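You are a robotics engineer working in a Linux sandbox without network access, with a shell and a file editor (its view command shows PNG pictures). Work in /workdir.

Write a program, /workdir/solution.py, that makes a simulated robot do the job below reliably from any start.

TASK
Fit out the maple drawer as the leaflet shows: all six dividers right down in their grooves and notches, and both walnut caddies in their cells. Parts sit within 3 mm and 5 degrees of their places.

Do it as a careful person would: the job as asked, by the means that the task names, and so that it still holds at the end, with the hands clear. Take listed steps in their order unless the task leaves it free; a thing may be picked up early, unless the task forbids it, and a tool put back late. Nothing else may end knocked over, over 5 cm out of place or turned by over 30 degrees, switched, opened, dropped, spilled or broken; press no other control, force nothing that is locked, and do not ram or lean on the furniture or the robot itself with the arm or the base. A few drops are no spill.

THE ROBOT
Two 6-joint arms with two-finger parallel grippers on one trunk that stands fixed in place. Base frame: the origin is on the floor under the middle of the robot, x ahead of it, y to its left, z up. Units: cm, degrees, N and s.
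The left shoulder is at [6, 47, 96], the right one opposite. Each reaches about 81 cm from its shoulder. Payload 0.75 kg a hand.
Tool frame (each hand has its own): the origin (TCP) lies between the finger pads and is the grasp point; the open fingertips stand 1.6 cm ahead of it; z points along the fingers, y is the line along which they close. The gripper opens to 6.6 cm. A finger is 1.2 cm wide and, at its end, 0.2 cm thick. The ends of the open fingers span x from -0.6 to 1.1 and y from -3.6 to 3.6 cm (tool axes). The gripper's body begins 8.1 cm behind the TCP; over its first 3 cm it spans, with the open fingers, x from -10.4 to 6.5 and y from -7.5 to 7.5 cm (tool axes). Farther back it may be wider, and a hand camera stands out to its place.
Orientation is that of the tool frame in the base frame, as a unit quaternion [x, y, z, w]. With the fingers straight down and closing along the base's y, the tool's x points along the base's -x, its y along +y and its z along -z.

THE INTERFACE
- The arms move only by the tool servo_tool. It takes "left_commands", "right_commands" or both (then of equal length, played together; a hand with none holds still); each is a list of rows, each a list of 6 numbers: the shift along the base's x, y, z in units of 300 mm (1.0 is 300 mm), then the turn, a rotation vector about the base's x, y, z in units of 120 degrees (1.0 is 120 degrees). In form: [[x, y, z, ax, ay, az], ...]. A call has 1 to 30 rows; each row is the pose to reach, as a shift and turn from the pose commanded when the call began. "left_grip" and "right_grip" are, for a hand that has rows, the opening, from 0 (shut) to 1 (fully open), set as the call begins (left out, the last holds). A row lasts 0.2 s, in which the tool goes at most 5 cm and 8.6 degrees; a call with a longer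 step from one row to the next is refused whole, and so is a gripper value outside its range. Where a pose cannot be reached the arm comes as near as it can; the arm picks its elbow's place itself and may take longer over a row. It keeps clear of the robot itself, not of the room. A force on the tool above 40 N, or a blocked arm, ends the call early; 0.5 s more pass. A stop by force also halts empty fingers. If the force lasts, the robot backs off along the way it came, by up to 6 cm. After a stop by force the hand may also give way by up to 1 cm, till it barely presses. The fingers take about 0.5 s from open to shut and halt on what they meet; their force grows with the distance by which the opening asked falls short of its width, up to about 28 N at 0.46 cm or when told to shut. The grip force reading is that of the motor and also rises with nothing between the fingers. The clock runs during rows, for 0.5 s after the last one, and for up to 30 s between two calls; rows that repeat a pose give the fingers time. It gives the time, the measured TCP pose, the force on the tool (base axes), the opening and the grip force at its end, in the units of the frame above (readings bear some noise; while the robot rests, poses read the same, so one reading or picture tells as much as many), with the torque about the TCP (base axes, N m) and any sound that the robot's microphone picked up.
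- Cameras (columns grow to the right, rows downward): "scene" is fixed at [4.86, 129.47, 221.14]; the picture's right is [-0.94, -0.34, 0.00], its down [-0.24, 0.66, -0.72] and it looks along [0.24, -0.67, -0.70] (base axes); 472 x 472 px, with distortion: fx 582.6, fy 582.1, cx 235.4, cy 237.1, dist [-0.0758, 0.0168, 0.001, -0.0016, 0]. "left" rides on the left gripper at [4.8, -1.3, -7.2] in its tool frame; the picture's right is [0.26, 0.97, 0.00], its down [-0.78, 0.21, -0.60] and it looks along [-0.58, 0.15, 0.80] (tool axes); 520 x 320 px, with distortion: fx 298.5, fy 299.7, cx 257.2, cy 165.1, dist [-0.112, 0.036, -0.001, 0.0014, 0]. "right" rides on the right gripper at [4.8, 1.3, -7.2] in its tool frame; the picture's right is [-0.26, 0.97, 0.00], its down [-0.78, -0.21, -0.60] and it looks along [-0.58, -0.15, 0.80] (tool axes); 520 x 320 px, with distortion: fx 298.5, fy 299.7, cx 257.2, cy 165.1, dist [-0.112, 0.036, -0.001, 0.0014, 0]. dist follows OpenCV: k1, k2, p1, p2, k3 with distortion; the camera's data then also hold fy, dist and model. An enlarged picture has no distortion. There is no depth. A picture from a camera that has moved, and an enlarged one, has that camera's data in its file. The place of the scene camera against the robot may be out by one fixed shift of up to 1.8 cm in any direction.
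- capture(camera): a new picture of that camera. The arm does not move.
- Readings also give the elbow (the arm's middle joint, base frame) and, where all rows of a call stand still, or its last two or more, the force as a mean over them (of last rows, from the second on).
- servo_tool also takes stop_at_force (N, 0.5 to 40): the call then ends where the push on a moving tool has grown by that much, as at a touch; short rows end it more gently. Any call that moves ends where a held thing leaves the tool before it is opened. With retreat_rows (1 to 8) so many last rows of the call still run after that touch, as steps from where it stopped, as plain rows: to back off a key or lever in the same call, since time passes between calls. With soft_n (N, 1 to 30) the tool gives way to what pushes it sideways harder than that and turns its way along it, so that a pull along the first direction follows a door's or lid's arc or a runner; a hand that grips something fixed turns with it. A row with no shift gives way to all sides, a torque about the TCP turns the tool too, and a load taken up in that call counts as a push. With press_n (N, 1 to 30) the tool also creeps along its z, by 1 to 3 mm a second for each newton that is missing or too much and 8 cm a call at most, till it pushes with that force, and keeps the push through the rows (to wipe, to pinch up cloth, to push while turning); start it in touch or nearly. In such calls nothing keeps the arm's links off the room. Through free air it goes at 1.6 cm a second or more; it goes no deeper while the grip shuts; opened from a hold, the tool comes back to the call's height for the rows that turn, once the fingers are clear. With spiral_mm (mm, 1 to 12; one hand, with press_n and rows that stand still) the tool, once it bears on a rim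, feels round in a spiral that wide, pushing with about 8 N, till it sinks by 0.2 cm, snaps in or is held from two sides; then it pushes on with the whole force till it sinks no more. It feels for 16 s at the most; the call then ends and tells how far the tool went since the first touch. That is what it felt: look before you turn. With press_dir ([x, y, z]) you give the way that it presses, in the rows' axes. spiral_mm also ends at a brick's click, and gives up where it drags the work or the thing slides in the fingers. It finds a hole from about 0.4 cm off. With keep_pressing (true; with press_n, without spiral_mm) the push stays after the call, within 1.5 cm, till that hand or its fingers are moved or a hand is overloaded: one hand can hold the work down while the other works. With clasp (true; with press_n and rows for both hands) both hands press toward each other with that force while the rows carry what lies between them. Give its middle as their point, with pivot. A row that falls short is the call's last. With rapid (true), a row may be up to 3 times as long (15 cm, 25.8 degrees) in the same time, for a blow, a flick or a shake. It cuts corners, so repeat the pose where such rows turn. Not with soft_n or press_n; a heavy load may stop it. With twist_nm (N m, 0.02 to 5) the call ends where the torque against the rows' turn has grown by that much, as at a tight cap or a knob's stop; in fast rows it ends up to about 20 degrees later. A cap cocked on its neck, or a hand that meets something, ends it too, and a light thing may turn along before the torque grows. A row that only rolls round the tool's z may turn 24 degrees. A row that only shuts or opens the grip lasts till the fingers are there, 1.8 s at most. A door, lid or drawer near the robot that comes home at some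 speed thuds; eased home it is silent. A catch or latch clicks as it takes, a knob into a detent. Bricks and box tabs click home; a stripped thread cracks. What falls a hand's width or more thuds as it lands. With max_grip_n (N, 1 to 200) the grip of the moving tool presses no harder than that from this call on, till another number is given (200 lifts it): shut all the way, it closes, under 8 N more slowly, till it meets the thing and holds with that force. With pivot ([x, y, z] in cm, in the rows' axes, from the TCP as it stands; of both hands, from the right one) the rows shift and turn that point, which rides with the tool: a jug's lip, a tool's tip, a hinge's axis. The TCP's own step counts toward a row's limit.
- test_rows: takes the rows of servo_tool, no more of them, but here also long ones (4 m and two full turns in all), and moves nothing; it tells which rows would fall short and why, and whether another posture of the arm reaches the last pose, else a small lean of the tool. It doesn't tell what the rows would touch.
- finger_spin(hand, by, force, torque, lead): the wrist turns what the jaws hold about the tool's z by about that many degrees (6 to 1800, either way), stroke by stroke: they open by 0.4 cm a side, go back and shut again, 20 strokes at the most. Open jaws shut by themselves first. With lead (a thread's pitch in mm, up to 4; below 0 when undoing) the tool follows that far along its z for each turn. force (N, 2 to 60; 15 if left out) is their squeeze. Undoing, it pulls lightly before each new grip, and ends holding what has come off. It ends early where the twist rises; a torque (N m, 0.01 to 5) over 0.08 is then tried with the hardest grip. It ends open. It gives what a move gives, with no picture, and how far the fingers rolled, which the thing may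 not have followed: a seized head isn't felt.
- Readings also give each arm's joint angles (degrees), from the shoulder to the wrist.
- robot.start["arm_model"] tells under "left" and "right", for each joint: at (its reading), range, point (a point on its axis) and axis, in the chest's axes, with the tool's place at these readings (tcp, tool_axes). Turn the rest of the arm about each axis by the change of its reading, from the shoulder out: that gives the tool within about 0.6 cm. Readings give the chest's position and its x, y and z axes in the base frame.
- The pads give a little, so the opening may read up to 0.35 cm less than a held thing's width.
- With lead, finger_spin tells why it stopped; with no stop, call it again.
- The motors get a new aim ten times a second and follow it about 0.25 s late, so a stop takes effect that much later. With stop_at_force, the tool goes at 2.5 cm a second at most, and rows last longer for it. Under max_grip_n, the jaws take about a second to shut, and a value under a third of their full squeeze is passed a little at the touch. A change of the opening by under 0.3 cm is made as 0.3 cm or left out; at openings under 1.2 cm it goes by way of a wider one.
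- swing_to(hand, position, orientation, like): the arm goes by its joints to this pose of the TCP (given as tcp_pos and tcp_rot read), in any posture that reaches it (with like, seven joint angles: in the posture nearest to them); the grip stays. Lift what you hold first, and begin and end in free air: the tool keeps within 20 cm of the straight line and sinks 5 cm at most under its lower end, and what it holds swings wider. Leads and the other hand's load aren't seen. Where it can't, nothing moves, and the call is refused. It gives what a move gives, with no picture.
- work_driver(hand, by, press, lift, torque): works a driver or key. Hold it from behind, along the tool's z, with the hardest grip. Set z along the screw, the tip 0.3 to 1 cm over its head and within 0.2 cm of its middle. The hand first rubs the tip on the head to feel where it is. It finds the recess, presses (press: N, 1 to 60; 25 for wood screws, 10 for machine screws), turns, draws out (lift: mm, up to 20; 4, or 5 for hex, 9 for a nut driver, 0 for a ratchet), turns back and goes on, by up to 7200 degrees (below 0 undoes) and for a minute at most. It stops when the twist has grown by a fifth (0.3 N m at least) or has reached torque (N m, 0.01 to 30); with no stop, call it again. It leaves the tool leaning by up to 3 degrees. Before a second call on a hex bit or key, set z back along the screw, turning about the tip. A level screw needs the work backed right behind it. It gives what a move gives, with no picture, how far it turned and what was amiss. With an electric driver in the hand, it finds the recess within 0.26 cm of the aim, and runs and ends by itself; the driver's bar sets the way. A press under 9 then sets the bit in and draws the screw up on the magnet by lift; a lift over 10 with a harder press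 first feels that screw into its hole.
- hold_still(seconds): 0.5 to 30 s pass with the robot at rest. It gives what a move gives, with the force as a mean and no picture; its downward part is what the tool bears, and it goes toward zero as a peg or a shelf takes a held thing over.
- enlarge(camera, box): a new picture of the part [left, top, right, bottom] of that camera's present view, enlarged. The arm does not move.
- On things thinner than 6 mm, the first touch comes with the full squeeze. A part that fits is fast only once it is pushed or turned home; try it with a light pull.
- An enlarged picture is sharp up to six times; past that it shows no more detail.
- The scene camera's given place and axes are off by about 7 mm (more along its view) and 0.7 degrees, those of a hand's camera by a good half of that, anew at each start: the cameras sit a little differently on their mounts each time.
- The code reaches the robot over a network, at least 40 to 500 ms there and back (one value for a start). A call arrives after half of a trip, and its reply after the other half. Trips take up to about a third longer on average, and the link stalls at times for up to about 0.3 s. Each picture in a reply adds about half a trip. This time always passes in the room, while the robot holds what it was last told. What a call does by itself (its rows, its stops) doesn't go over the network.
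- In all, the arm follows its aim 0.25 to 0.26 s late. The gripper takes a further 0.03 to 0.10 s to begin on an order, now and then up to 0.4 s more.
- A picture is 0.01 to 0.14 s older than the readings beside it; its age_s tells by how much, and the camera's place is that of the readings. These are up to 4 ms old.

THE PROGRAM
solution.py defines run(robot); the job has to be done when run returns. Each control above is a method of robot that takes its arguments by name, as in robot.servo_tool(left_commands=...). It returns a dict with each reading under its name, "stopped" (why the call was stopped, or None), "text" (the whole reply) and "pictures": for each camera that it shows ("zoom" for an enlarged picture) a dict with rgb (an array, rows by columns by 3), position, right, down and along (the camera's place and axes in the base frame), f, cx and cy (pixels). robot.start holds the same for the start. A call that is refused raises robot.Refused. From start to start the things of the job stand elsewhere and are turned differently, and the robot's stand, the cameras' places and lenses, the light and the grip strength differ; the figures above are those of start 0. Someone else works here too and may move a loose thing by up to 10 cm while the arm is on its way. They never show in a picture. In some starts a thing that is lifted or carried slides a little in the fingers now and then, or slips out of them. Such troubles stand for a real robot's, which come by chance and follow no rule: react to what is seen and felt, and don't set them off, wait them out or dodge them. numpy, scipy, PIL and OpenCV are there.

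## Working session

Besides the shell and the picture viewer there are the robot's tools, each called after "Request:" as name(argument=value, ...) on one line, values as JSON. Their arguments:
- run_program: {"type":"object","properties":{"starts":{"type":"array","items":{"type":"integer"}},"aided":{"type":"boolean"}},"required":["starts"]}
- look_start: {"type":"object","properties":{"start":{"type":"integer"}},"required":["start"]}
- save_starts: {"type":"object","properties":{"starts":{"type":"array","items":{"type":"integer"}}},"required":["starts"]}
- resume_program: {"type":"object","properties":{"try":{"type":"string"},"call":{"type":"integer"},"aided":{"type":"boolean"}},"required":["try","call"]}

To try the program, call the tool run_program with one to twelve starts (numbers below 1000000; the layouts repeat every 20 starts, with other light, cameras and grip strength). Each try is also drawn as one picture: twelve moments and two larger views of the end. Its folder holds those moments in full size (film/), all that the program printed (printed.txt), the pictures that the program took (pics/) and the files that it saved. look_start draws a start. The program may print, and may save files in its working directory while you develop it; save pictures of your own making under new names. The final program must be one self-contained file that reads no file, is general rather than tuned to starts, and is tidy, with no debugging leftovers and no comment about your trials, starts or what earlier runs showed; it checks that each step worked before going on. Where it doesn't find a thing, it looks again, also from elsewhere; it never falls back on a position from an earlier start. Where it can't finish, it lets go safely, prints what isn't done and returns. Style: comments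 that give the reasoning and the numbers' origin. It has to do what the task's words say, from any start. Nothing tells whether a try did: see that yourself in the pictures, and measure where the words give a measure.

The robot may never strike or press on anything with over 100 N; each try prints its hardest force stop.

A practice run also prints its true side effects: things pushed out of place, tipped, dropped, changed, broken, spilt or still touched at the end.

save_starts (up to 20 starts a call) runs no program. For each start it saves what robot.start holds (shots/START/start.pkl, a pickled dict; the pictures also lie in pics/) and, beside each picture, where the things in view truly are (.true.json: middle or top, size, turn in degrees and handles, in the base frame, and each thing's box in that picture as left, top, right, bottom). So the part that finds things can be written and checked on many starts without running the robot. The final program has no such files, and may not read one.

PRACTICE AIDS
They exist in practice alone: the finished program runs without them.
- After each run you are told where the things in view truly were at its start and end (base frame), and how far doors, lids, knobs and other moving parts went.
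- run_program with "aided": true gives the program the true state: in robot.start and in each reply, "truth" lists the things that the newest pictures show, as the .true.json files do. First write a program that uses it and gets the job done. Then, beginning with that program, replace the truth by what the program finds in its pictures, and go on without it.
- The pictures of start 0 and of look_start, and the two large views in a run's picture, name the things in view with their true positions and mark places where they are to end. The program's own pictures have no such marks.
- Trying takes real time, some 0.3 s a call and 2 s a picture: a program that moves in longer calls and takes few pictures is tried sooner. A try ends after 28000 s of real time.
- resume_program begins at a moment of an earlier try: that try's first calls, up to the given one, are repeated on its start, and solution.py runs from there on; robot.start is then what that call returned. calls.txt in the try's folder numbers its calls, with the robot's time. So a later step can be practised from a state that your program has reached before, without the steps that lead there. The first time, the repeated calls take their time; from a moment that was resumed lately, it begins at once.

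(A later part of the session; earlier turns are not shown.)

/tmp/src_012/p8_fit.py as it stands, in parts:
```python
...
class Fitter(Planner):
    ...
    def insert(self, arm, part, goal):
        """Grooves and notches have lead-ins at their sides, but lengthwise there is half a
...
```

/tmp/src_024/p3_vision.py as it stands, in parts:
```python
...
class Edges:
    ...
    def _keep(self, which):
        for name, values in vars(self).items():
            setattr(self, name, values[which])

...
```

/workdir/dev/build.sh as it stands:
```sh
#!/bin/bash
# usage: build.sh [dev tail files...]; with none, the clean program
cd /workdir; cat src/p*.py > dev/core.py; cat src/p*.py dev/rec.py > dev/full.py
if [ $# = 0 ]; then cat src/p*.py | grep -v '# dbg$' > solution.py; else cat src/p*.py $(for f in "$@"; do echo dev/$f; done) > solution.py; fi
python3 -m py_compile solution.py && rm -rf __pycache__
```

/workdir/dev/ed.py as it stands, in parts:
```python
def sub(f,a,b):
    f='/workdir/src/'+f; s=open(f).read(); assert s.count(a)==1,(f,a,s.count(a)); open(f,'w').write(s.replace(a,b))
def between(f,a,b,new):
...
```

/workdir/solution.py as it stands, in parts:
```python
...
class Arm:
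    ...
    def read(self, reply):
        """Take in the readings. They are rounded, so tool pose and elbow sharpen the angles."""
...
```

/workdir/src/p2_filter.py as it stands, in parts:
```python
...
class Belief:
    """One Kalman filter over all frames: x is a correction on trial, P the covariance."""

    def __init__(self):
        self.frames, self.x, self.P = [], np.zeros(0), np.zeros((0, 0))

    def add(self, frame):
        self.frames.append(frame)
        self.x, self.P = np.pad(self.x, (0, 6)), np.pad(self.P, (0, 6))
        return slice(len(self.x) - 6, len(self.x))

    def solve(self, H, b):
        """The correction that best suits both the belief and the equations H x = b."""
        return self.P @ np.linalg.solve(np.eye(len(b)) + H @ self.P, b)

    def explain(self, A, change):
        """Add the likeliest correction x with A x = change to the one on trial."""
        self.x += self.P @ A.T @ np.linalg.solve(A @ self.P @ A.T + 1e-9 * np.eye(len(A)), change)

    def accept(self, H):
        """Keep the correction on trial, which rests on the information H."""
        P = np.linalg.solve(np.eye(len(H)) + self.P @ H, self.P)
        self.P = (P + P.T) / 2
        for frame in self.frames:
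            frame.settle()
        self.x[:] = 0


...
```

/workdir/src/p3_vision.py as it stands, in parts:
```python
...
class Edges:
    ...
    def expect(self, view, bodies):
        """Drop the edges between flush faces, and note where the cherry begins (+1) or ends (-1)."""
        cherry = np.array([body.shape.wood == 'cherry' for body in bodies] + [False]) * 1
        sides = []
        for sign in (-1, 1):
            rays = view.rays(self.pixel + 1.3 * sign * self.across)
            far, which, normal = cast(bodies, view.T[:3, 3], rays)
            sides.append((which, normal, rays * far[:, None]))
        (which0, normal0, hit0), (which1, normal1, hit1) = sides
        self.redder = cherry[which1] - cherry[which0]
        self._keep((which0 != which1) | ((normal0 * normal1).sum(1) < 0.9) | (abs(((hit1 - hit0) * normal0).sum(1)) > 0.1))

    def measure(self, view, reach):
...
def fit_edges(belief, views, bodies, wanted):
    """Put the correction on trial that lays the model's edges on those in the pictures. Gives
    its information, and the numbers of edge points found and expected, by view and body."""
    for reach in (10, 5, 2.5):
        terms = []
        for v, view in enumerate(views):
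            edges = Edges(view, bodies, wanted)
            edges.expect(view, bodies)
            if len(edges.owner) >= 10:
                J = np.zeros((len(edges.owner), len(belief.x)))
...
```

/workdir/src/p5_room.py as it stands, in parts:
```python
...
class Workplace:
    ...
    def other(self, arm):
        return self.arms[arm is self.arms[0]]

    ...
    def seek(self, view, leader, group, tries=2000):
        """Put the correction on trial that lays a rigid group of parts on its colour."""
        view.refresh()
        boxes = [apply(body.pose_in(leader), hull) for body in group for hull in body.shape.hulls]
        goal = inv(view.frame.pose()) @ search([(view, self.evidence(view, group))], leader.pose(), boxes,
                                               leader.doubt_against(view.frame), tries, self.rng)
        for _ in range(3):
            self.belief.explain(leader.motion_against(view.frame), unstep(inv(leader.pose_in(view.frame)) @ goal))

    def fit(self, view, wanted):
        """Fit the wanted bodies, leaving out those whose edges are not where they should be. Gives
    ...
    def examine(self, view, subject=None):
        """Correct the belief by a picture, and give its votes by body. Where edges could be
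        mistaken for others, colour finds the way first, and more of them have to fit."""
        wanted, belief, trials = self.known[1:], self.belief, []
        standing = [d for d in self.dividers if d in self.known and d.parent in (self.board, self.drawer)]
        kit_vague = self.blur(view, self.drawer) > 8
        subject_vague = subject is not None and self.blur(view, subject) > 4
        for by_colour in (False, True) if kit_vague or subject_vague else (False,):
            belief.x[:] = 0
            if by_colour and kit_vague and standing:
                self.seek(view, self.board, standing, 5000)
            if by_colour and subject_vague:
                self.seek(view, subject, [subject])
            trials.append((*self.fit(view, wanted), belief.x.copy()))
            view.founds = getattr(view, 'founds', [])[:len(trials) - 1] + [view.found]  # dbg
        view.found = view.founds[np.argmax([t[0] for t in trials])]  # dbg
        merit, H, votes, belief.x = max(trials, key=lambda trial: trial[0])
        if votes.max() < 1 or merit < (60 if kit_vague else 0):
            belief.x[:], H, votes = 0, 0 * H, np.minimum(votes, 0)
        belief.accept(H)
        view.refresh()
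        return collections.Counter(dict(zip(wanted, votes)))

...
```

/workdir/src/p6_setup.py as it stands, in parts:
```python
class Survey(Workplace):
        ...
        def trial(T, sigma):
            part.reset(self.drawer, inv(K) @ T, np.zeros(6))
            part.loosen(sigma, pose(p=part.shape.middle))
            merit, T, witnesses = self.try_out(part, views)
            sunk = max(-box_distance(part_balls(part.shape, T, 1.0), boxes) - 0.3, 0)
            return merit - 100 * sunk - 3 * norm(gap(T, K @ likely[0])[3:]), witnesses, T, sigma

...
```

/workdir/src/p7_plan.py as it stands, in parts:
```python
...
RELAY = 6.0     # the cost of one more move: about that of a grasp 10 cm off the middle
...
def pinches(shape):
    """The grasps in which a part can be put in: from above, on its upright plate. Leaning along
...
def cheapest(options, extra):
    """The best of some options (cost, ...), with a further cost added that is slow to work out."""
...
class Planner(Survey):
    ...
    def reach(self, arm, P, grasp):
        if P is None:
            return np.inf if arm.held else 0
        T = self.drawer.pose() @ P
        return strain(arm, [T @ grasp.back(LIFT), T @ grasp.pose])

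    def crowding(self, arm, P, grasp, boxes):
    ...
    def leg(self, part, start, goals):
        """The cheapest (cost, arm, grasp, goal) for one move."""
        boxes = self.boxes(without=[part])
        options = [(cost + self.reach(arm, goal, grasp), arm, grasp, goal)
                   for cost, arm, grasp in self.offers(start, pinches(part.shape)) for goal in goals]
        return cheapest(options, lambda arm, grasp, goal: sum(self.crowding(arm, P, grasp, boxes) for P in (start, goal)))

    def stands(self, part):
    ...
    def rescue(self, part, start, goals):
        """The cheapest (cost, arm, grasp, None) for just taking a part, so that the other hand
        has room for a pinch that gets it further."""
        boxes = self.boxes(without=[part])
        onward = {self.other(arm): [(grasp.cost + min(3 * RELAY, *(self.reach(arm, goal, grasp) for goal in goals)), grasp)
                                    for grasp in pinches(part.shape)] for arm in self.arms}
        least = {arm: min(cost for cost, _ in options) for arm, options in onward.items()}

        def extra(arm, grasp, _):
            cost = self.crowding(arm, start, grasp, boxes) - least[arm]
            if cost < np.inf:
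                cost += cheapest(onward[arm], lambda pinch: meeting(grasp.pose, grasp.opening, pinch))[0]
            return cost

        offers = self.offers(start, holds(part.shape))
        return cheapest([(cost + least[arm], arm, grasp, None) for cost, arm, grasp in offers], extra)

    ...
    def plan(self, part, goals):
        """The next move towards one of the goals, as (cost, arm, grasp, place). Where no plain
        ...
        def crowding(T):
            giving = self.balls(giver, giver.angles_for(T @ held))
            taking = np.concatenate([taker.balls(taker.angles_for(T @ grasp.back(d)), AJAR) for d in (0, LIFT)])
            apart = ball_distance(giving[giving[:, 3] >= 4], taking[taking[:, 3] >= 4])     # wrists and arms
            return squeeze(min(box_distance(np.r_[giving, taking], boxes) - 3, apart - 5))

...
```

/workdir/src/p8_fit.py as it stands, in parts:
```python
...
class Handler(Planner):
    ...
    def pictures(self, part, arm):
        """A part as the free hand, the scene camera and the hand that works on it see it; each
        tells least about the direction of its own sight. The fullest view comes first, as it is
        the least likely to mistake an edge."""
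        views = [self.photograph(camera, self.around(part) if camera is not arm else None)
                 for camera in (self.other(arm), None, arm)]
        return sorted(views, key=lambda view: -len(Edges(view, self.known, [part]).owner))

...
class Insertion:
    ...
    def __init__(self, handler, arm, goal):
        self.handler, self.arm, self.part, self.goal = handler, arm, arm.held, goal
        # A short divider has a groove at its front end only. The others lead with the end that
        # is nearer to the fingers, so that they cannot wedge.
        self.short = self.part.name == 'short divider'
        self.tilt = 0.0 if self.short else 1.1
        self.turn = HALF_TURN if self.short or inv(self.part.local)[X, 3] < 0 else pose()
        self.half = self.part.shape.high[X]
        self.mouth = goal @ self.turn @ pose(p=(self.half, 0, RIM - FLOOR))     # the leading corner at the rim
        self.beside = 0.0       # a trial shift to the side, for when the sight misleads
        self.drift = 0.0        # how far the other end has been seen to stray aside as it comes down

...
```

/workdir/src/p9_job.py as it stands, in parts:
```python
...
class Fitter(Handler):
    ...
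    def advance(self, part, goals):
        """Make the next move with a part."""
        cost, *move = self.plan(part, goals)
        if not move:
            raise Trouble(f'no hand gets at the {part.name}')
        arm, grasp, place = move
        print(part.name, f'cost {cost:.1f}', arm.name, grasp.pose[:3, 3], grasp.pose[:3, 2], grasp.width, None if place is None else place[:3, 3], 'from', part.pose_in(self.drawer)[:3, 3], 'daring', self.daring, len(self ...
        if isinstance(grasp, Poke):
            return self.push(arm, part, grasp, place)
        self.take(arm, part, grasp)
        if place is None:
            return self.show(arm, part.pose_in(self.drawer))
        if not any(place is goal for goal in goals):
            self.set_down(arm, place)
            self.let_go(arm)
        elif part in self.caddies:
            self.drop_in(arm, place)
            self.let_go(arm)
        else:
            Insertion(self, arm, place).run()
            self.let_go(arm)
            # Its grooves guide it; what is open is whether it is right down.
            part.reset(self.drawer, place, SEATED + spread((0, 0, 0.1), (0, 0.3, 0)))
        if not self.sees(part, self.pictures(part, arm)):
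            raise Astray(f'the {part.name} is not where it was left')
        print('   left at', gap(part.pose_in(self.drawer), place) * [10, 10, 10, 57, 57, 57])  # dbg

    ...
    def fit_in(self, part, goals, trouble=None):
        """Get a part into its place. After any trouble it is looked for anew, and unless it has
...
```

```bash
cd /workdir; sed -n '455p;1442p;1468p' solution.py; cat > /tmp/e7.py <<'EOF'
import sys,re,glob; sys.path.insert(0,'/workdir/dev')
from ed import *
sub('p2_filter.py','x is a correction on trial, P the covariance','x is a tentative correction, P the covariance')
sub('p2_filter.py','to the one on trial.','to the tentative one.')
sub('p2_filter.py','Keep the correction on trial,','Keep the tentative correction,')
sub('p3_vision.py','"""Put the correction on trial that lays the model\'s edges on those in the pictures. Gives','"""Find the tentative correction that lays the model\'s edges on those in the pictures. Gives')
sub('p5_room.py','Put the correction on trial that lays a rigid','Find the tentative correction that lays a rigid')
sub('p8_fit.py','# a trial shift to the side,','# a shift to the side,')
for f in ('p5_room.py','p6_setup.py'):
    p='/workdir/src/'+f; s=open(p).read()
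    s=re.sub(r'\btrials\b','fits',s); s=s.replace('lambda trial: trial[0]','lambda fit: fit[0]'); s=re.sub(r'\btrial\(','fitted(',s); open(p,'w').write(s)
sub('p3_vision.py','''        self._keep((which0 != which1) | ((normal0 * normal1).sum(1) < 0.9) | (abs(((hit1 - hit0) * normal0).sum(1)) > 0.1))
''','''        flush = ((normal0 * normal1).sum(1) >= 0.9) & (abs(((hit1 - hit0) * normal0).sum(1)) <= 0.1)
        self._keep((which0 != which1) | ~flush)
''')
sub('p7_plan.py','''        return cheapest(options, lambda arm, grasp, goal: sum(self.crowding(arm, P, grasp, boxes) for P in (start, goal)))
''','''        return cheapest(options, lambda arm, grasp, goal: (self.crowding(arm, start, grasp, boxes)
                                                           + self.crowding(arm, goal, grasp, boxes)))
''')
sub('p7_plan.py','''        onward = {self.other(arm): [(grasp.cost + min(3 * RELAY, *(self.reach(arm, goal, grasp) for goal in goals)), grasp)
                                    for grasp in pinches(part.shape)] for arm in self.arms}
''','''        onward = {self.other(arm): [(pinch.cost + min(3 * RELAY, *(self.reach(arm, P, pinch) for P in goals)), pinch)
                                    for pinch in pinches(part.shape)] for arm in self.arms}
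''')
sub('p9_job.py',"        cost, *move = self.plan(part, goals)","        _, *move = self.plan(part, goals)")
sub('p9_job.py',"f'cost {cost:.1f}'","f'cost {_:.1f}'")
fs=sorted(glob.glob('/workdir/src/p*.py'))
for p in fs:
    s=open(p).read().strip('\n')+('\n' if p==fs[-1] else '\n\n\n'); open(p,'w').write(s)
EOF
python3 /tmp/e7.py; dev/build.sh; awk 'length>120{print FILENAME": "FNR": "length}' solution.py; grep -n -i 'trial' solution.py; sed -n '/^class Survey/,/^# -* planning/p' solution.py | sed -n '95,160p'; sed -n '/^# -* the job/,$p' solution.py
```

```text
        self._keep((which0 != which1) | ((normal0 * normal1).sum(1) < 0.9) | (abs(((hit1 - hit0) * normal0).sum(1)) > 0.1))
        return cheapest(options, lambda arm, grasp, goal: sum(self.crowding(arm, P, grasp, boxes) for P in (start, goal)))
        onward = {self.other(arm): [(grasp.cost + min(3 * RELAY, *(self.reach(arm, goal, grasp) for goal in goals)), grasp)
    def locate(self, *parts, likely=()):
        """Find parts anew, however they lie; likely poses are tried besides. Looks go in turn to
        where a part was last believed to be, ever wider round that, and to the best guess so far."""
        self.known = [body for body in self.known if body not in parts]
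        last, views = {part: part.pose_in(self.drawer) for part in parts}, []
        for attempt in range(9):
            missing = [part for part in parts if part not in self.known]
            if not missing:
                return
            near = {}
            for part in missing:
                spot = (part.pose_in(self.drawer)[:2, 3] if attempt % 2 else
                        last[part][:2, 3] + 1.5 * attempt * self.rng.normal(size=2))
                near[part] = apply(self.drawer.pose(), [*np.clip(spot, (-22, -55), (30, 55)), 3])   # on the table
            target = near[missing[0]]
            for source in ('hand', 'hand', 'scene')[attempt > 0:2 + (attempt % 3 == 0)]:
                view = (self.look_at(target, views) if source == 'hand' else
                        self.photograph(None, target + 24 * np.r_[np.eye(3), -np.eye(3)] * [1, 1, 0.3]))
                self.examine(view)
                views.append(view.pin(self.drawer))
            for part in missing:
                self.recognise(part, near[part], [last[part], *likely], views[-6:])
        if any(part not in self.known for part in parts):
            raise Trouble(f'a {parts[0].name} is nowhere to be seen')

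    def guesses(self, part, near, views):
        """Poses that lay a part on its colour in all views: standing on the board, or any way
        up. Colour does not tell which of its sides is which, so each comes in four flips."""
        shape, looks = part.shape, [(view, self.evidence(view, [part])) for view in views]
        hulls, centred = [hull - shape.middle for hull in shape.hulls], pose(p=-shape.middle)
        turn = 1 / np.sqrt(shape.half @ shape.half - shape.half ** 2) / DEG     # degrees that move a corner by 1 cm
        standing = shape.middle[Z], spread((8, 8, 0.3), (1, 1, 50))
        anyhow = 3.5, spread((8, 8, 2), (50, 2 * turn[Y], 50))
        for height, wide in (standing, anyhow, anyhow, anyhow):
            T = pose(p=(near[X], near[Y], self.board.pose()[Z, 3] + height))
            for sigma, tries in ((wide, 6000), (np.minimum(wide, spread(1.2, 1.2 * turn)), 2000)):
                T = search(looks, T, hulls, np.diag(sigma ** 2), tries, self.rng)
            for flip in shape.flips:
                yield T @ centred @ flip, spread(0.5, 0.6 * turn)

    def recognise(self, part, near, likely, views):
        """Fit each guess by its edges, and take the best that is not stuck in another thing. Its
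        notches may be hidden, so a guess loses a little by how far it is turned from the first
        likely pose. The part counts as known again if three views bear it out; each of them
        adds a merit of 10 to 30 to a right fit."""
        K, boxes = self.drawer.pose(), self.boxes(without=[part], keep_out=False)

        def fitted(T, sigma):
            part.reset(self.drawer, inv(K) @ T, np.zeros(6))
            part.loosen(sigma, pose(p=part.shape.middle))
            merit, T, witnesses = self.try_out(part, views)
            sunk = max(-box_distance(part_balls(part.shape, T, 1.0), boxes) - 0.3, 0)
            return merit - 100 * sunk - 3 * norm(gap(T, K @ likely[0])[3:]), witnesses, T, sigma

        fits = [fitted(K @ P, spread(0.1, 0.5)) for P in likely]
        fits += [fitted(T, sigma) for T, sigma in self.guesses(part, near, views)]
        fits += [fitted(T, sigma) for _, _, T, sigma in sorted(fits, key=lambda t: -t[0])[:5]]
        merit, witnesses, T, _ = max(fits, key=lambda t: t[0])
        part.reset(self.drawer, inv(K) @ T, spread(0.15, 1))
        part.unmoved = norm(gap(T, K @ likely[0]) / spread(0.4, 4)) < 1
        if witnesses >= 3 and merit > 15:
            self.known.append(part)


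# ---------------------------------------------------------------- planning
# ---------------------------------------------------------------- the job

PATIENCE = 7200     # seconds; the job takes about 1000 without mishaps


def places():
    """Where each part belongs, in the leaflet's order. Rails and caddies fit either way round."""
    def both_ways(P):
        return [P, P @ HALF_TURN]
    return ([both_ways(pose(rot(Z, np.pi / 2), (x, 0, FLOOR))) for x in (BACK_RAIL, FRONT_RAIL)]
            + [[pose(p=(x, side * y, FLOOR))] for x, y in ((0, INNER), (SHORT_AT, OUTER)) for side in (1, -1)]
            + [both_ways(pose(p=(CELL[X], side * CELL[Y], FLOOR))) for side in (-1, 1)])


class Fitter(Handler):
    """The job from beginning to end."""

    def seat_of(self, part, goals):
        """The goal that the part sits in, if any. The task allows 3 mm and 5 degrees; some of
        that is kept for errors of sight."""
        middle = pose(p=(0, 0, TALL / 2))
        for goal in goals if part in self.known else ():
            miss = gap(part.pose_in(self.drawer) @ middle, goal @ middle)
            if norm(miss[:3]) < 0.21 and norm(miss[3:]) < 3.75 * DEG:
                return goal
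        return None

    def advance(self, part, goals):
        """Make the next move with a part."""
        _, *move = self.plan(part, goals)
        if not move:
            raise Trouble(f'no hand gets at the {part.name}')
        arm, grasp, place = move
        if isinstance(grasp, Poke):
            return self.push(arm, part, grasp, place)
        self.take(arm, part, grasp)
        if place is None:
            return self.show(arm, part.pose_in(self.drawer))
        if not any(place is goal for goal in goals):
            self.set_down(arm, place)
            self.let_go(arm)
        elif part in self.caddies:
            self.drop_in(arm, place)
            self.let_go(arm)
        else:
            Insertion(self, arm, place).run()
            self.let_go(arm)
            # Its grooves guide it; what is open is whether it is right down.
            part.reset(self.drawer, place, SEATED + spread((0, 0, 0.1), (0, 0.3, 0)))
        if not self.sees(part, self.pictures(part, arm)):
            raise Astray(f'the {part.name} is not where it was left')

    def free_hands(self):
        for arm in self.arms:
            if arm.held and arm.grips():
                self.put_by(arm)
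            if arm.held:
                self.let_go(arm)
            elif arm.opening < OPEN - 0.5:
                self.withdraw(arm)

    def fit_in(self, part, goals, trouble=None):
        """Get a part into its place. After any trouble it is looked for anew, and unless it has
        only shifted in a hand, put down first."""
        troubles = collections.Counter()
        for _ in range(24):
            if self.arms[0].time > PATIENCE or troubles[str(trouble)] > 6:
                break
            try:
                holders = [arm for arm in self.arms if arm.held and arm.grips()]
                if holders and isinstance(trouble, Astray):
                    self.show(holders[0], part.pose_in(self.drawer))
                elif trouble:
                    self.free_hands()
                    self.locate(part, likely=goals)
                trouble, part.seat = None, self.seat_of(part, goals)
                if part.seat is not None:
                    return
                self.advance(part, goals)
            except (Trouble, self.robot.Refused) as new:
                print(f'Trying again: {new}.')
                trouble = new
                troubles[str(new)] += 1
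        raise Trouble(f'the {part.name} could not be put in its place')

    def review(self):
        """Look at the full drawer from three sides, in case that later work has upset earlier.
        What is missed is looked for, and put right unless it is a rail that others lie on."""
        views, votes = [], collections.Counter()
        for _ in range(3):
            view = self.look_at(apply(self.drawer.pose(), (0, 0, RIM)), views)
            votes.update(self.examine(view))
            views.append(view.pin(self.drawer))
        for part, goals in zip(self.parts, places()):
            if votes[part] <= 0:
                part.seat = None
                self.locate(part, likely=goals)
                part.seat = self.seat_of(part, goals)
                if part not in self.parts[:2]:
                    self.fit_in(part, goals)

    def work(self):
        self.find_kit()
        for arm in self.arms:
            self.calibrate(arm)
        self.find_leaflet()
        self.locate(*self.caddies)
        for k, goals in enumerate(places()):
            if k == len(self.dividers):     # the caddies are alike; each takes the cell that suits it
                self.parts[k:] = sorted(self.caddies, key=lambda caddy: self.plan(caddy, goals)[0])
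            self.fit_in(self.parts[k], goals)
        self.review()

    def finish(self):
        """Leave the hands empty and clear, and tell what is not done."""
        for action in [self.free_hands] + [lambda arm=arm: self.go(arm, self.home(arm)) for arm in self.arms]:
            try:
                action()
            except (Trouble, self.robot.Refused) as trouble:
                print(f'While clearing away: {trouble}.')
        undone = [part.name for part in self.parts if part.seat is None]
        print('Not in place: ' + ', '.join(undone) + '.' if undone else 'The drawer is fitted out.')


def run(robot):
    fitter = Fitter(robot)
    try:
        fitter.work()
    except (Trouble, robot.Refused) as trouble:
        print(f'Giving up: {trouble}.')
    finally:
        fitter.finish()
```

```bash
cd /workdir; ls; wc -l solution.py src/*; grep -n "trouble=None" -A25 src/p*.py | head -80
```

```text
dev
pics
runs
shots
solution.py
src
start0
  2032 solution.py
   106 src/p0_head.py
   123 src/p1_model.py
    95 src/p2_filter.py
   234 src/p3_vision.py
   285 src/p4_arm.py
   284 src/p5_room.py
   161 src/p6_setup.py
   282 src/p7_plan.py
   345 src/p8_fit.py
   137 src/p9_job.py
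  4084 total
src/p9_job.py:64:    def fit_in(self, part, goals, trouble=None):
src/p9_job.py-65-        """Get a part into its place. After any trouble it is looked for anew, and unless it has
src/p9_job.py-66-        only shifted in a hand, put down first."""
src/p9_job.py-67-        troubles = collections.Counter()
src/p9_job.py-68-        for _ in range(24):
src/p9_job.py-69-            if self.arms[0].time > PATIENCE or troubles[str(trouble)] > 6:
src/p9_job.py-70-                break
src/p9_job.py-71-            try:
src/p9_job.py-72-                holders = [arm for arm in self.arms if arm.held and arm.grips()]
src/p9_job.py-73-                if holders and isinstance(trouble, Astray):
src/p9_job.py-74-                    self.show(holders[0], part.pose_in(self.drawer))
src/p9_job.py-75-                elif trouble:
src/p9_job.py-76-                    self.free_hands()
src/p9_job.py-77-                    self.locate(part, likely=goals)
src/p9_job.py-78-                trouble, part.seat = None, self.seat_of(part, goals)
src/p9_job.py-79-                if part.seat is not None:
src/p9_job.py-80-                    return
src/p9_job.py-81-                self.advance(part, goals)
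src/p9_job.py-82-            except (Trouble, self.robot.Refused) as new:
src/p9_job.py-83-                print(f'Trying again: {new}.')
src/p9_job.py-84-                trouble = new
src/p9_job.py-85-                troubles[str(new)] += 1
src/p9_job.py-86-        raise Trouble(f'the {part.name} could not be put in its place')
src/p9_job.py-87-
src/p9_job.py-88-    def review(self):
src/p9_job.py-89-        """Look at the full drawer from three sides, in case that later work has upset earlier.
```

```bash
cd /workdir; cat src/p9_job.py; grep -n "fit_in" src/*.py dev/*.py | grep -v full | grep -v clean | head -20
```

```text
# ---------------------------------------------------------------- the job

PATIENCE = 7200     # seconds; the job takes about 1000 without mishaps


def places():
    """Where each part belongs, in the leaflet's order. Rails and caddies fit either way round."""
    def both_ways(P):
        return [P, P @ HALF_TURN]
    return ([both_ways(pose(rot(Z, np.pi / 2), (x, 0, FLOOR))) for x in (BACK_RAIL, FRONT_RAIL)]
            + [[pose(p=(x, side * y, FLOOR))] for x, y in ((0, INNER), (SHORT_AT, OUTER)) for side in (1, -1)]
            + [both_ways(pose(p=(CELL[X], side * CELL[Y], FLOOR))) for side in (-1, 1)])


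class Fitter(Handler):
    """The job from beginning to end."""

    def seat_of(self, part, goals):
        """The goal that the part sits in, if any. The task allows 3 mm and 5 degrees; some of
        that is kept for errors of sight."""
        middle = pose(p=(0, 0, TALL / 2))
        for goal in goals if part in self.known else ():
            miss = gap(part.pose_in(self.drawer) @ middle, goal @ middle)
            if norm(miss[:3]) < 0.21 and norm(miss[3:]) < 3.75 * DEG:
                return goal
        return None

    def advance(self, part, goals):
        """Make the next move with a part."""
        _, *move = self.plan(part, goals)
        if not move:
            raise Trouble(f'no hand gets at the {part.name}')
        arm, grasp, place = move
        print(part.name, f'cost {_:.1f}', arm.name, grasp.pose[:3, 3], grasp.pose[:3, 2], grasp.width, None if place is None else place[:3, 3], 'from', part.pose_in(self.drawer)[:3, 3], 'daring', self.daring, len(self.robot.calls))  # dbg
        if isinstance(grasp, Poke):
            return self.push(arm, part, grasp, place)
        self.take(arm, part, grasp)
        if place is None:
            return self.show(arm, part.pose_in(self.drawer))
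        if not any(place is goal for goal in goals):
            self.set_down(arm, place)
            self.let_go(arm)
        elif part in self.caddies:
            self.drop_in(arm, place)
            self.let_go(arm)
        else:
            Insertion(self, arm, place).run()
            self.let_go(arm)
            # Its grooves guide it; what is open is whether it is right down.
            part.reset(self.drawer, place, SEATED + spread((0, 0, 0.1), (0, 0.3, 0)))
        if not self.sees(part, self.pictures(part, arm)):
            raise Astray(f'the {part.name} is not where it was left')
        print('   left at', gap(part.pose_in(self.drawer), place) * [10, 10, 10, 57, 57, 57])  # dbg

    def free_hands(self):
        for arm in self.arms:
            if arm.held and arm.grips():
                self.put_by(arm)
            if arm.held:
                self.let_go(arm)
            elif arm.opening < OPEN - 0.5:
                self.withdraw(arm)

    def fit_in(self, part, goals, trouble=None):
        """Get a part into its place. After any trouble it is looked for anew, and unless it has
        only shifted in a hand, put down first."""
        troubles = collections.Counter()
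        for _ in range(24):
            if self.arms[0].time > PATIENCE or troubles[str(trouble)] > 6:
                break
            try:
                holders = [arm for arm in self.arms if arm.held and arm.grips()]
                if holders and isinstance(trouble, Astray):
                    self.show(holders[0], part.pose_in(self.drawer))
                elif trouble:
                    self.free_hands()
                    self.locate(part, likely=goals)
                trouble, part.seat = None, self.seat_of(part, goals)
                if part.seat is not None:
                    return
                self.advance(part, goals)
            except (Trouble, self.robot.Refused) as new:
                print(f'Trying again: {new}.')
                trouble = new
                troubles[str(new)] += 1
        raise Trouble(f'the {part.name} could not be put in its place')

    def review(self):
        """Look at the full drawer from three sides, in case that later work has upset earlier.
        What is missed is looked for, and put right unless it is a rail that others lie on."""
        views, votes = [], collections.Counter()
        for _ in range(3):
            view = self.look_at(apply(self.drawer.pose(), (0, 0, RIM)), views)
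            votes.update(self.examine(view))
            views.append(view.pin(self.drawer))
        for part, goals in zip(self.parts, places()):
            print('   review', part.name, votes[part], min((gap(part.pose_in(self.drawer), g) for g in goals), key=lambda d: norm(d[3:])) * [10, 10, 10, 57, 57, 57])  # dbg
            if votes[part] <= 0:
                part.seat = None
                self.locate(part, likely=goals)
                part.seat = self.seat_of(part, goals)
                if part not in self.parts[:2]:
                    self.fit_in(part, goals)

    def work(self):
        self.find_kit()
        for arm in self.arms:
            self.calibrate(arm)
        self.find_leaflet()
        self.locate(*self.caddies)
        print('kit', unstep(self.board.pose()))  # dbg
        for k, goals in enumerate(places()):
            checkpoint(self, k)  # dbg
            if k == len(self.dividers):     # the caddies are alike; each takes the cell that suits it
                self.parts[k:] = sorted(self.caddies, key=lambda caddy: self.plan(caddy, goals)[0])
            self.fit_in(self.parts[k], goals)
        self.review()

    def finish(self):
        """Leave the hands empty and clear, and tell what is not done."""
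        for action in [self.free_hands] + [lambda arm=arm: self.go(arm, self.home(arm)) for arm in self.arms]:
            try:
                action()
            except (Trouble, self.robot.Refused) as trouble:
                print(f'While clearing away: {trouble}.')
        undone = [part.name for part in self.parts if part.seat is None]
        print('Not in place: ' + ', '.join(undone) + '.' if undone else 'The drawer is fitted out.')


def run(robot):
    fitter = Fitter(robot)
    try:
        fitter.work()
    except (Trouble, robot.Refused) as trouble:
        print(f'Giving up: {trouble}.')
    finally:
        fitter.finish()
src/p9_job.py:64:    def fit_in(self, part, goals, trouble=None):
src/p9_job.py:103:                    self.fit_in(part, goals)
src/p9_job.py:116:            self.fit_in(self.parts[k], goals)
dev/core.py:1979:    def fit_in(self, part, goals, trouble=None):
dev/core.py:2018:                    self.fit_in(part, goals)
dev/core.py:2031:            self.fit_in(self.parts[k], goals)
dev/e10.py:4:    w.fit_in(w.parts[4],places()[4]); w.finish()
dev/rp.py:13:                w.fit_in(w.parts[j],G[j])
```

```bash
cd /workdir; cat src/p0_head.py src/p1_model.py src/p2_filter.py
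```

```text
"""Fit out the maple drawer: six dividers and two caddies, as the leaflet shows.

The arms' readings are off by several degrees, while a groove takes a divider only
within about 2 mm. So the kit itself serves as a calibration target: one Kalman filter
holds the errors of both arms and all cameras and the pose of every part, and each
picture corrects it by the edges of a model of the kit. One hand carries a part while
the other hand's camera watches it go in.

Units are cm and radians. A pose is a 4 x 4 matrix; a small step of a pose is a
6-vector (shift, rotation vector) in that pose's own axes.
"""
import collections
import functools
import itertools

import cv2
import numpy as np
from scipy.spatial.transform import Rotation

DEG = np.pi / 180
X, Y, Z = 0, 1, 2


class Trouble(Exception):
    """A step could not be done; the text says why."""


class Astray(Trouble):
    """A part is not where it was believed to be."""


# ---------------------------------------------------------------- poses

def rot(axis, angle):
    c, s = np.cos(angle), np.sin(angle)
    i, j = (axis + 1) % 3, (axis + 2) % 3
    R = np.eye(3)
    R[i, i] = R[j, j] = c
    R[j, i], R[i, j] = s, -s
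    return R


def pose(R=None, p=(0, 0, 0)):
    T = np.eye(4)
    T[:3, 3] = p
    if R is not None:
        T[:3, :3] = R
    return T


def inv(T):
    return pose(T[:3, :3].T, -T[:3, :3].T @ T[:3, 3])


def apply(T, points):
    return np.asarray(points) @ T[:3, :3].T + T[:3, 3]


def moved(T, balls):
    """Balls are rows [x, y, z, radius]."""
    return np.c_[apply(T, balls[:, :3]), balls[:, 3]]


def raised(T, height):
    return pose(p=(0, 0, height)) @ T


def step(d):
    """The pose that a step leads to."""
    return pose(cv2.Rodrigues(np.array(d[3:], float))[0], d[:3])


def unstep(T):
    return np.r_[T[:3, 3], Rotation.from_matrix(T[:3, :3]).as_rotvec()]


def gap(A, B):
    """Shift and turn from B to A, in the axes in which both are given."""
    return unstep(pose(A[:3, :3] @ B[:3, :3].T, A[:3, 3] - B[:3, 3]))


def skew(p):
    return np.cross(np.eye(3), p)


def adjoint(T):
    """Carries a step in the axes of T over to the axes in which T is given."""
    A = np.zeros((6, 6))
    A[:3, :3] = A[3:, 3:] = T[:3, :3]
    A[:3, 3:] = skew(T[:3, 3]) @ T[:3, :3]
    return A


def spread(shift, degrees):
    """Standard deviations of a step, from one number or three for each half."""
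    return np.r_[np.broadcast_to(shift, 3), np.broadcast_to(degrees, 3) * DEG]


def norm(v):
    return np.linalg.norm(v, axis=-1)


def unit(v):
    return v / (norm(v)[..., None] + 1e-12)


# ---------------------------------------------------------------- the kit
# Kit axes: origin under the drawer's middle, x to its back, y to its left. A part's
# origin is under its middle, with x along its length. Sizes are measured on the parts.

TABLE, BOARD = 74.0, 1.2                # the table's height, the board's thickness
RIM, FLOOR, WALL = 6.4, 0.6, 1.2        # the drawer's rim and floor above the board; its walls
HALF_X, HALF_Y = 13.5, 16.5             # the drawer's outside
SLOT, GROOVE, NOTCH = 0.72, 0.4, 2.6    # width of grooves and notches; their depths
THICK, TALL = 0.6, 5.0                  # a divider's section
BACK_RAIL, FRONT_RAIL = 6.1, -4.1       # x of the grooves in the side walls
INNER, OUTER = 5.1, 10.2                # y of the cross and of the short dividers
SHORT_AT = -7.6                         # x of a short divider's middle
CELL = (9.35, 10.35)                    # middle of the back left cell


class Shape:
    """Boxes [x0, x1, y0, y1, z0, z1] with others cut out of them, and the edges of that."""

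    def __init__(self, wood, solid, cut=()):
        self.wood = wood
        every = np.array(list(solid) + list(cut), float).reshape(-1, 3, 2)
        grid = [np.unique(every[:, a].round(4)) for a in range(3)]
        cells = np.meshgrid(*[(g[1:] + g[:-1]) / 2 for g in grid], indexing='ij')
        full = np.zeros(cells[0].shape, bool)
        for k, box in enumerate(every):
            inside = [(c > lo) & (c < hi) for c, (lo, hi) in zip(cells, box)]
            full[np.all(inside, 0)] = k < len(solid)
        self.boxes = np.array([[[g[i] for g, i in zip(grid, corner)] for corner in box]
                               for box in self._merge(full)])
        self.low, self.high = self.boxes[:, 0].min(0), self.boxes[:, 1].max(0)
        self.corners = np.array(list(itertools.product(*zip(self.low, self.high))))
        self.hulls = [self.corners]     # boxes in which to look for its colour
        self.middle, self.half = every[0].mean(1), np.ptp(every[0], axis=1) / 2     # of its main box
        self.flips = self.about_middle([np.eye(3)] + [rot(axis, np.pi) for axis in (X, Y, Z)])     # alike in outline
        # Points 1.2 mm apart along the edges, short of the corners, which are eased.
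        points, along, edge = [], [], []
        for k, (a, b) in enumerate(self._creases(full, grid)):
            n = max(1, int((norm(b - a) - 0.4) / 0.12))
            points.append((a + b) / 2 + np.outer(np.arange(n) - (n - 1) / 2, unit(b - a)) * 0.12)
            along += [unit(b - a)] * n
            edge += [k] * n
        self.points, self.along, self.edge = np.concatenate(points), np.array(along), np.array(edge)

    def about_middle(self, turns):
        return [pose(R, self.middle - R @ self.middle) for R in turns]

    @staticmethod
    def _merge(full):
        """Few large boxes of cells that cover the full ones."""
        left = full.copy()
        while left.any():
            low = np.argwhere(left)[0]
            high = low + 1
            for a in (Z, Y, X):
                grow = np.eye(3, dtype=int)[a]
                while high[a] < full.shape[a] and full[tuple(map(slice, low, high + grow))].all():
                    high = high + grow
            left[tuple(map(slice, low, high))] = False
            yield low, high

    @staticmethod
    def _creases(full, grid):
        """An edge runs where one or three of the four cells round a grid line are full."""
        for a in range(3):
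            b, c = (a + 1) % 3, (a + 2) % 3
            F = np.pad(full.transpose(a, b, c), 1).astype(int)
            code = F[:, :-1, :-1] + 2 * F[:, 1:, :-1] + 4 * F[:, :-1, 1:] + 8 * F[:, 1:, 1:]
            code[~np.isin(code, (1, 2, 4, 8, 7, 11, 13, 14))] = 0
            for j, k in np.argwhere(code.any(0)):
                breaks = np.flatnonzero(np.diff(code[:, j, k]))
                for first, last in zip(breaks, breaks[1:]):
                    if code[last, j, k]:
                        ends = np.zeros((2, 3))
                        ends[:, a], ends[:, b], ends[:, c] = grid[a][[first, last]], grid[b][j], grid[c][k]
                        yield ends


def drawer_shape():
    x, y, h = HALF_X - WALL, HALF_Y - WALL, SLOT / 2
    cut = [[-x, x, -y, y]]
    cut += [[at - h, at + h, -y - GROOVE, y + GROOVE] for at in (BACK_RAIL, FRONT_RAIL)]
    cut += [[-x - GROOVE, x + GROOVE, at - h, at + h] for at in (-INNER, INNER)]
    cut += [[-x - GROOVE, 0, at - h, at + h] for at in (-OUTER, OUTER)]
    return Shape('maple', [[-HALF_X, HALF_X, -HALF_Y, HALF_Y, 0, RIM]], [c + [FLOOR, RIM] for c in cut])


def divider_shape(length, notches, open_upward):
    across, heights = [-THICK / 2, THICK / 2], [TALL - NOTCH, TALL] if open_upward else [0, NOTCH]
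    return Shape('cherry', [[-length / 2, length / 2] + across + [0, TALL]],
                 [[at - SLOT / 2, at + SLOT / 2] + across + heights for at in notches])


def caddy_shape():
    """Its x runs along the raised partition, by which it is held like a divider."""
    shape = Shape('walnut', [[-2.8, 2.8, -4.65, 4.65, 0, 4.6], [-2.4, 2.4, -0.4, 0.4, 0, 5.6]],
                  [[-2.4, 2.4, -4.25, -0.4, 0.4, 4.6], [-2.4, 2.4, 0.4, 4.25, 0.4, 4.6]])
    # The open top counts twice, as the sides are easily taken for shadows.
    shape.hulls = [shape.corners.clip((-9, -9, bottom), (9, 9, 4.6)) for bottom in (0, 4.5)]
    shape.flips = shape.about_middle([rot(Y, k * np.pi / 2) for k in range(4)])
    return shape


# The dividers stand along x in racks on the board: kind, y of the rack, x of its blocks.
RACKS = [('two-notch divider', 28.0, 8.5), ('four-notch divider', 22.5, 8.5),
         ('cross divider', -22.5, 8.5), ('cross divider', -28.0, 8.5),
         ('short divider', -33.5, 2.5), ('short divider', -39.0, 2.5)]


def board_shape():
    blocks = [[sx * x - 0.8, sx * x + 0.8] + sorted([y + sy * 0.35, y + sy * 1.15]) + [0, 1.2]
              for _, y, x in RACKS for sx in (-1, 1) for sy in (-1, 1)]
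    return Shape('board', [[-16, 16, -44, 44, -BOARD, 0]] + blocks)


SHAPES = {'board': board_shape(),
          'drawer': drawer_shape(),
          'two-notch divider': divider_shape(31.3, (-INNER, INNER), True),
          'four-notch divider': divider_shape(31.3, (-OUTER, -INNER, INNER, OUTER), True),
          'cross divider': divider_shape(25.3, (FRONT_RAIL, BACK_RAIL), False),
          'short divider': divider_shape(10.1, (FRONT_RAIL - SHORT_AT,), False),
          'caddy': caddy_shape()}


# ---------------------------------------------------------------- what is believed

class Belief:
    """One Kalman filter over all frames: x is a tentative correction, P the covariance."""

    def __init__(self):
        self.frames, self.x, self.P = [], np.zeros(0), np.zeros((0, 0))

    def add(self, frame):
        self.frames.append(frame)
        self.x, self.P = np.pad(self.x, (0, 6)), np.pad(self.P, (0, 6))
        return slice(len(self.x) - 6, len(self.x))

    def solve(self, H, b):
        """The correction that best suits both the belief and the equations H x = b."""
        return self.P @ np.linalg.solve(np.eye(len(b)) + H @ self.P, b)

    def explain(self, A, change):
        """Add the likeliest correction x with A x = change to the tentative one."""
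        self.x += self.P @ A.T @ np.linalg.solve(A @ self.P @ A.T + 1e-9 * np.eye(len(A)), change)

    def accept(self, H):
        """Keep the tentative correction, which rests on the information H."""
        P = np.linalg.solve(np.eye(len(H)) + self.P @ H, self.P)
        self.P = (P + P.T) / 2
        for frame in self.frames:
            frame.settle()
        self.x[:] = 0


class Frame:
    """An uncertain pose that rides on another frame, or on the robot's base."""

    def __init__(self, belief, parent, local, sigma):
        self.belief, self.slot = belief, belief.add(self)
        self.reset(parent, local, sigma)

    def reset(self, parent, local, sigma):
        self.parent, self.local = parent, local
        self.belief.P[self.slot, :] = self.belief.P[:, self.slot] = 0
        self.loosen(sigma)

    def loosen(self, sigma, about=np.eye(4)):
        """Allow for an unseen step, given in the axes of a pose on this frame."""
        A = adjoint(about) * sigma
        self.belief.P[self.slot, self.slot] += A @ A.T

    def relax(self, kept, sigma, rest=np.eye(4)):
        """Forget some of what is known about a frame that plays round a pose of rest."""
        self.belief.P[self.slot, :] *= kept
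        self.belief.P[:, self.slot] *= kept
        self.loosen(sigma * np.sqrt(1 - kept ** 2))
        self.local = rest @ step(kept * unstep(inv(rest) @ self.local))

    def settle(self):
        self.local = self.own_pose()

    def own_pose(self):
        return self.local @ step(self.belief.x[self.slot])

    def own_motion(self):
        return np.eye(6)

    def pose(self):
        return self.parent.pose() @ self.own_pose() if self.parent else self.own_pose()

    def motion(self):
        """How the correction x moves this frame, as a step in the base's axes."""
        J = self.parent.motion() if self.parent else np.zeros((6, len(self.belief.x)))
        J[:, self.slot] += adjoint(self.pose()) @ self.own_motion()
        return J

    def motion_against(self, other):
        """The same as seen from another frame, as a step in this frame's axes."""
        return adjoint(inv(self.pose())) @ (self.motion() - other.motion())

    def doubt_against(self, other):
        A = self.motion_against(other)
        return A @ self.belief.P @ A.T

    def pose_in(self, other):
        return inv(other.pose()) @ self.pose()


class Body(Frame):
    """A thing of the kit."""

    def __init__(self, belief, name, parent, local, sigma):
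        super().__init__(belief, parent, local, sigma)
        self.name, self.shape = name, SHAPES[name]
        self.seat = None        # its place in the drawer, once it is in there
        self.unmoved = False    # whether a search has just found it where it was thought to be
        self.stuck = []         # the ways in which pushes have failed to move it, as it lies now
```

```bash
cd /workdir; python - <<'E'
import sys; sys.path.insert(0,'dev')
from ed import sub
sub('src/p9_job.py',"def fit_in(self, part, goals, trouble=None):","def fit_in(self, part, goals):")
sub('src/p9_job.py',"        troubles = collections.Counter()\n        for _ in range(24):","        trouble, troubles = None, collections.Counter()\n        for _ in range(24):")
E
cat dev/ed.py; dev/build.sh; python -m py_compile solution.py; wc -l solution.py; grep -n "dbg\|trial" solution.py; grep -n "troubles = " solution.py; cp solution.py dev/clean26.py
```

```text
def sub(f,a,b):
    f='/workdir/src/'+f; s=open(f).read(); assert s.count(a)==1,(f,a,s.count(a)); open(f,'w').write(s.replace(a,b))
def between(f,a,b,new):
    f='/workdir/src/'+f; s=open(f).read(); i=s.index(a); j=s.index(b,i) if b else len(s); open(f,'w').write(s[:i]+new+s[j:])
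2032 solution.py
1965:        troubles = collections.Counter()Traceback (most recent call last):
  File "<stdin>", line 3, in <module>
  File "/workdir/dev/ed.py", line 2, in sub
    f='/workdir/src/'+f; s=open(f).read(); assert s.count(a)==1,(f,a,s.count(a)); open(f,'w').write(s.replace(a,b))
                           ~~~~^^^
FileNotFoundError: [Errno 2] No such file or directory: '/workdir/src/src/p9_job.py'
```

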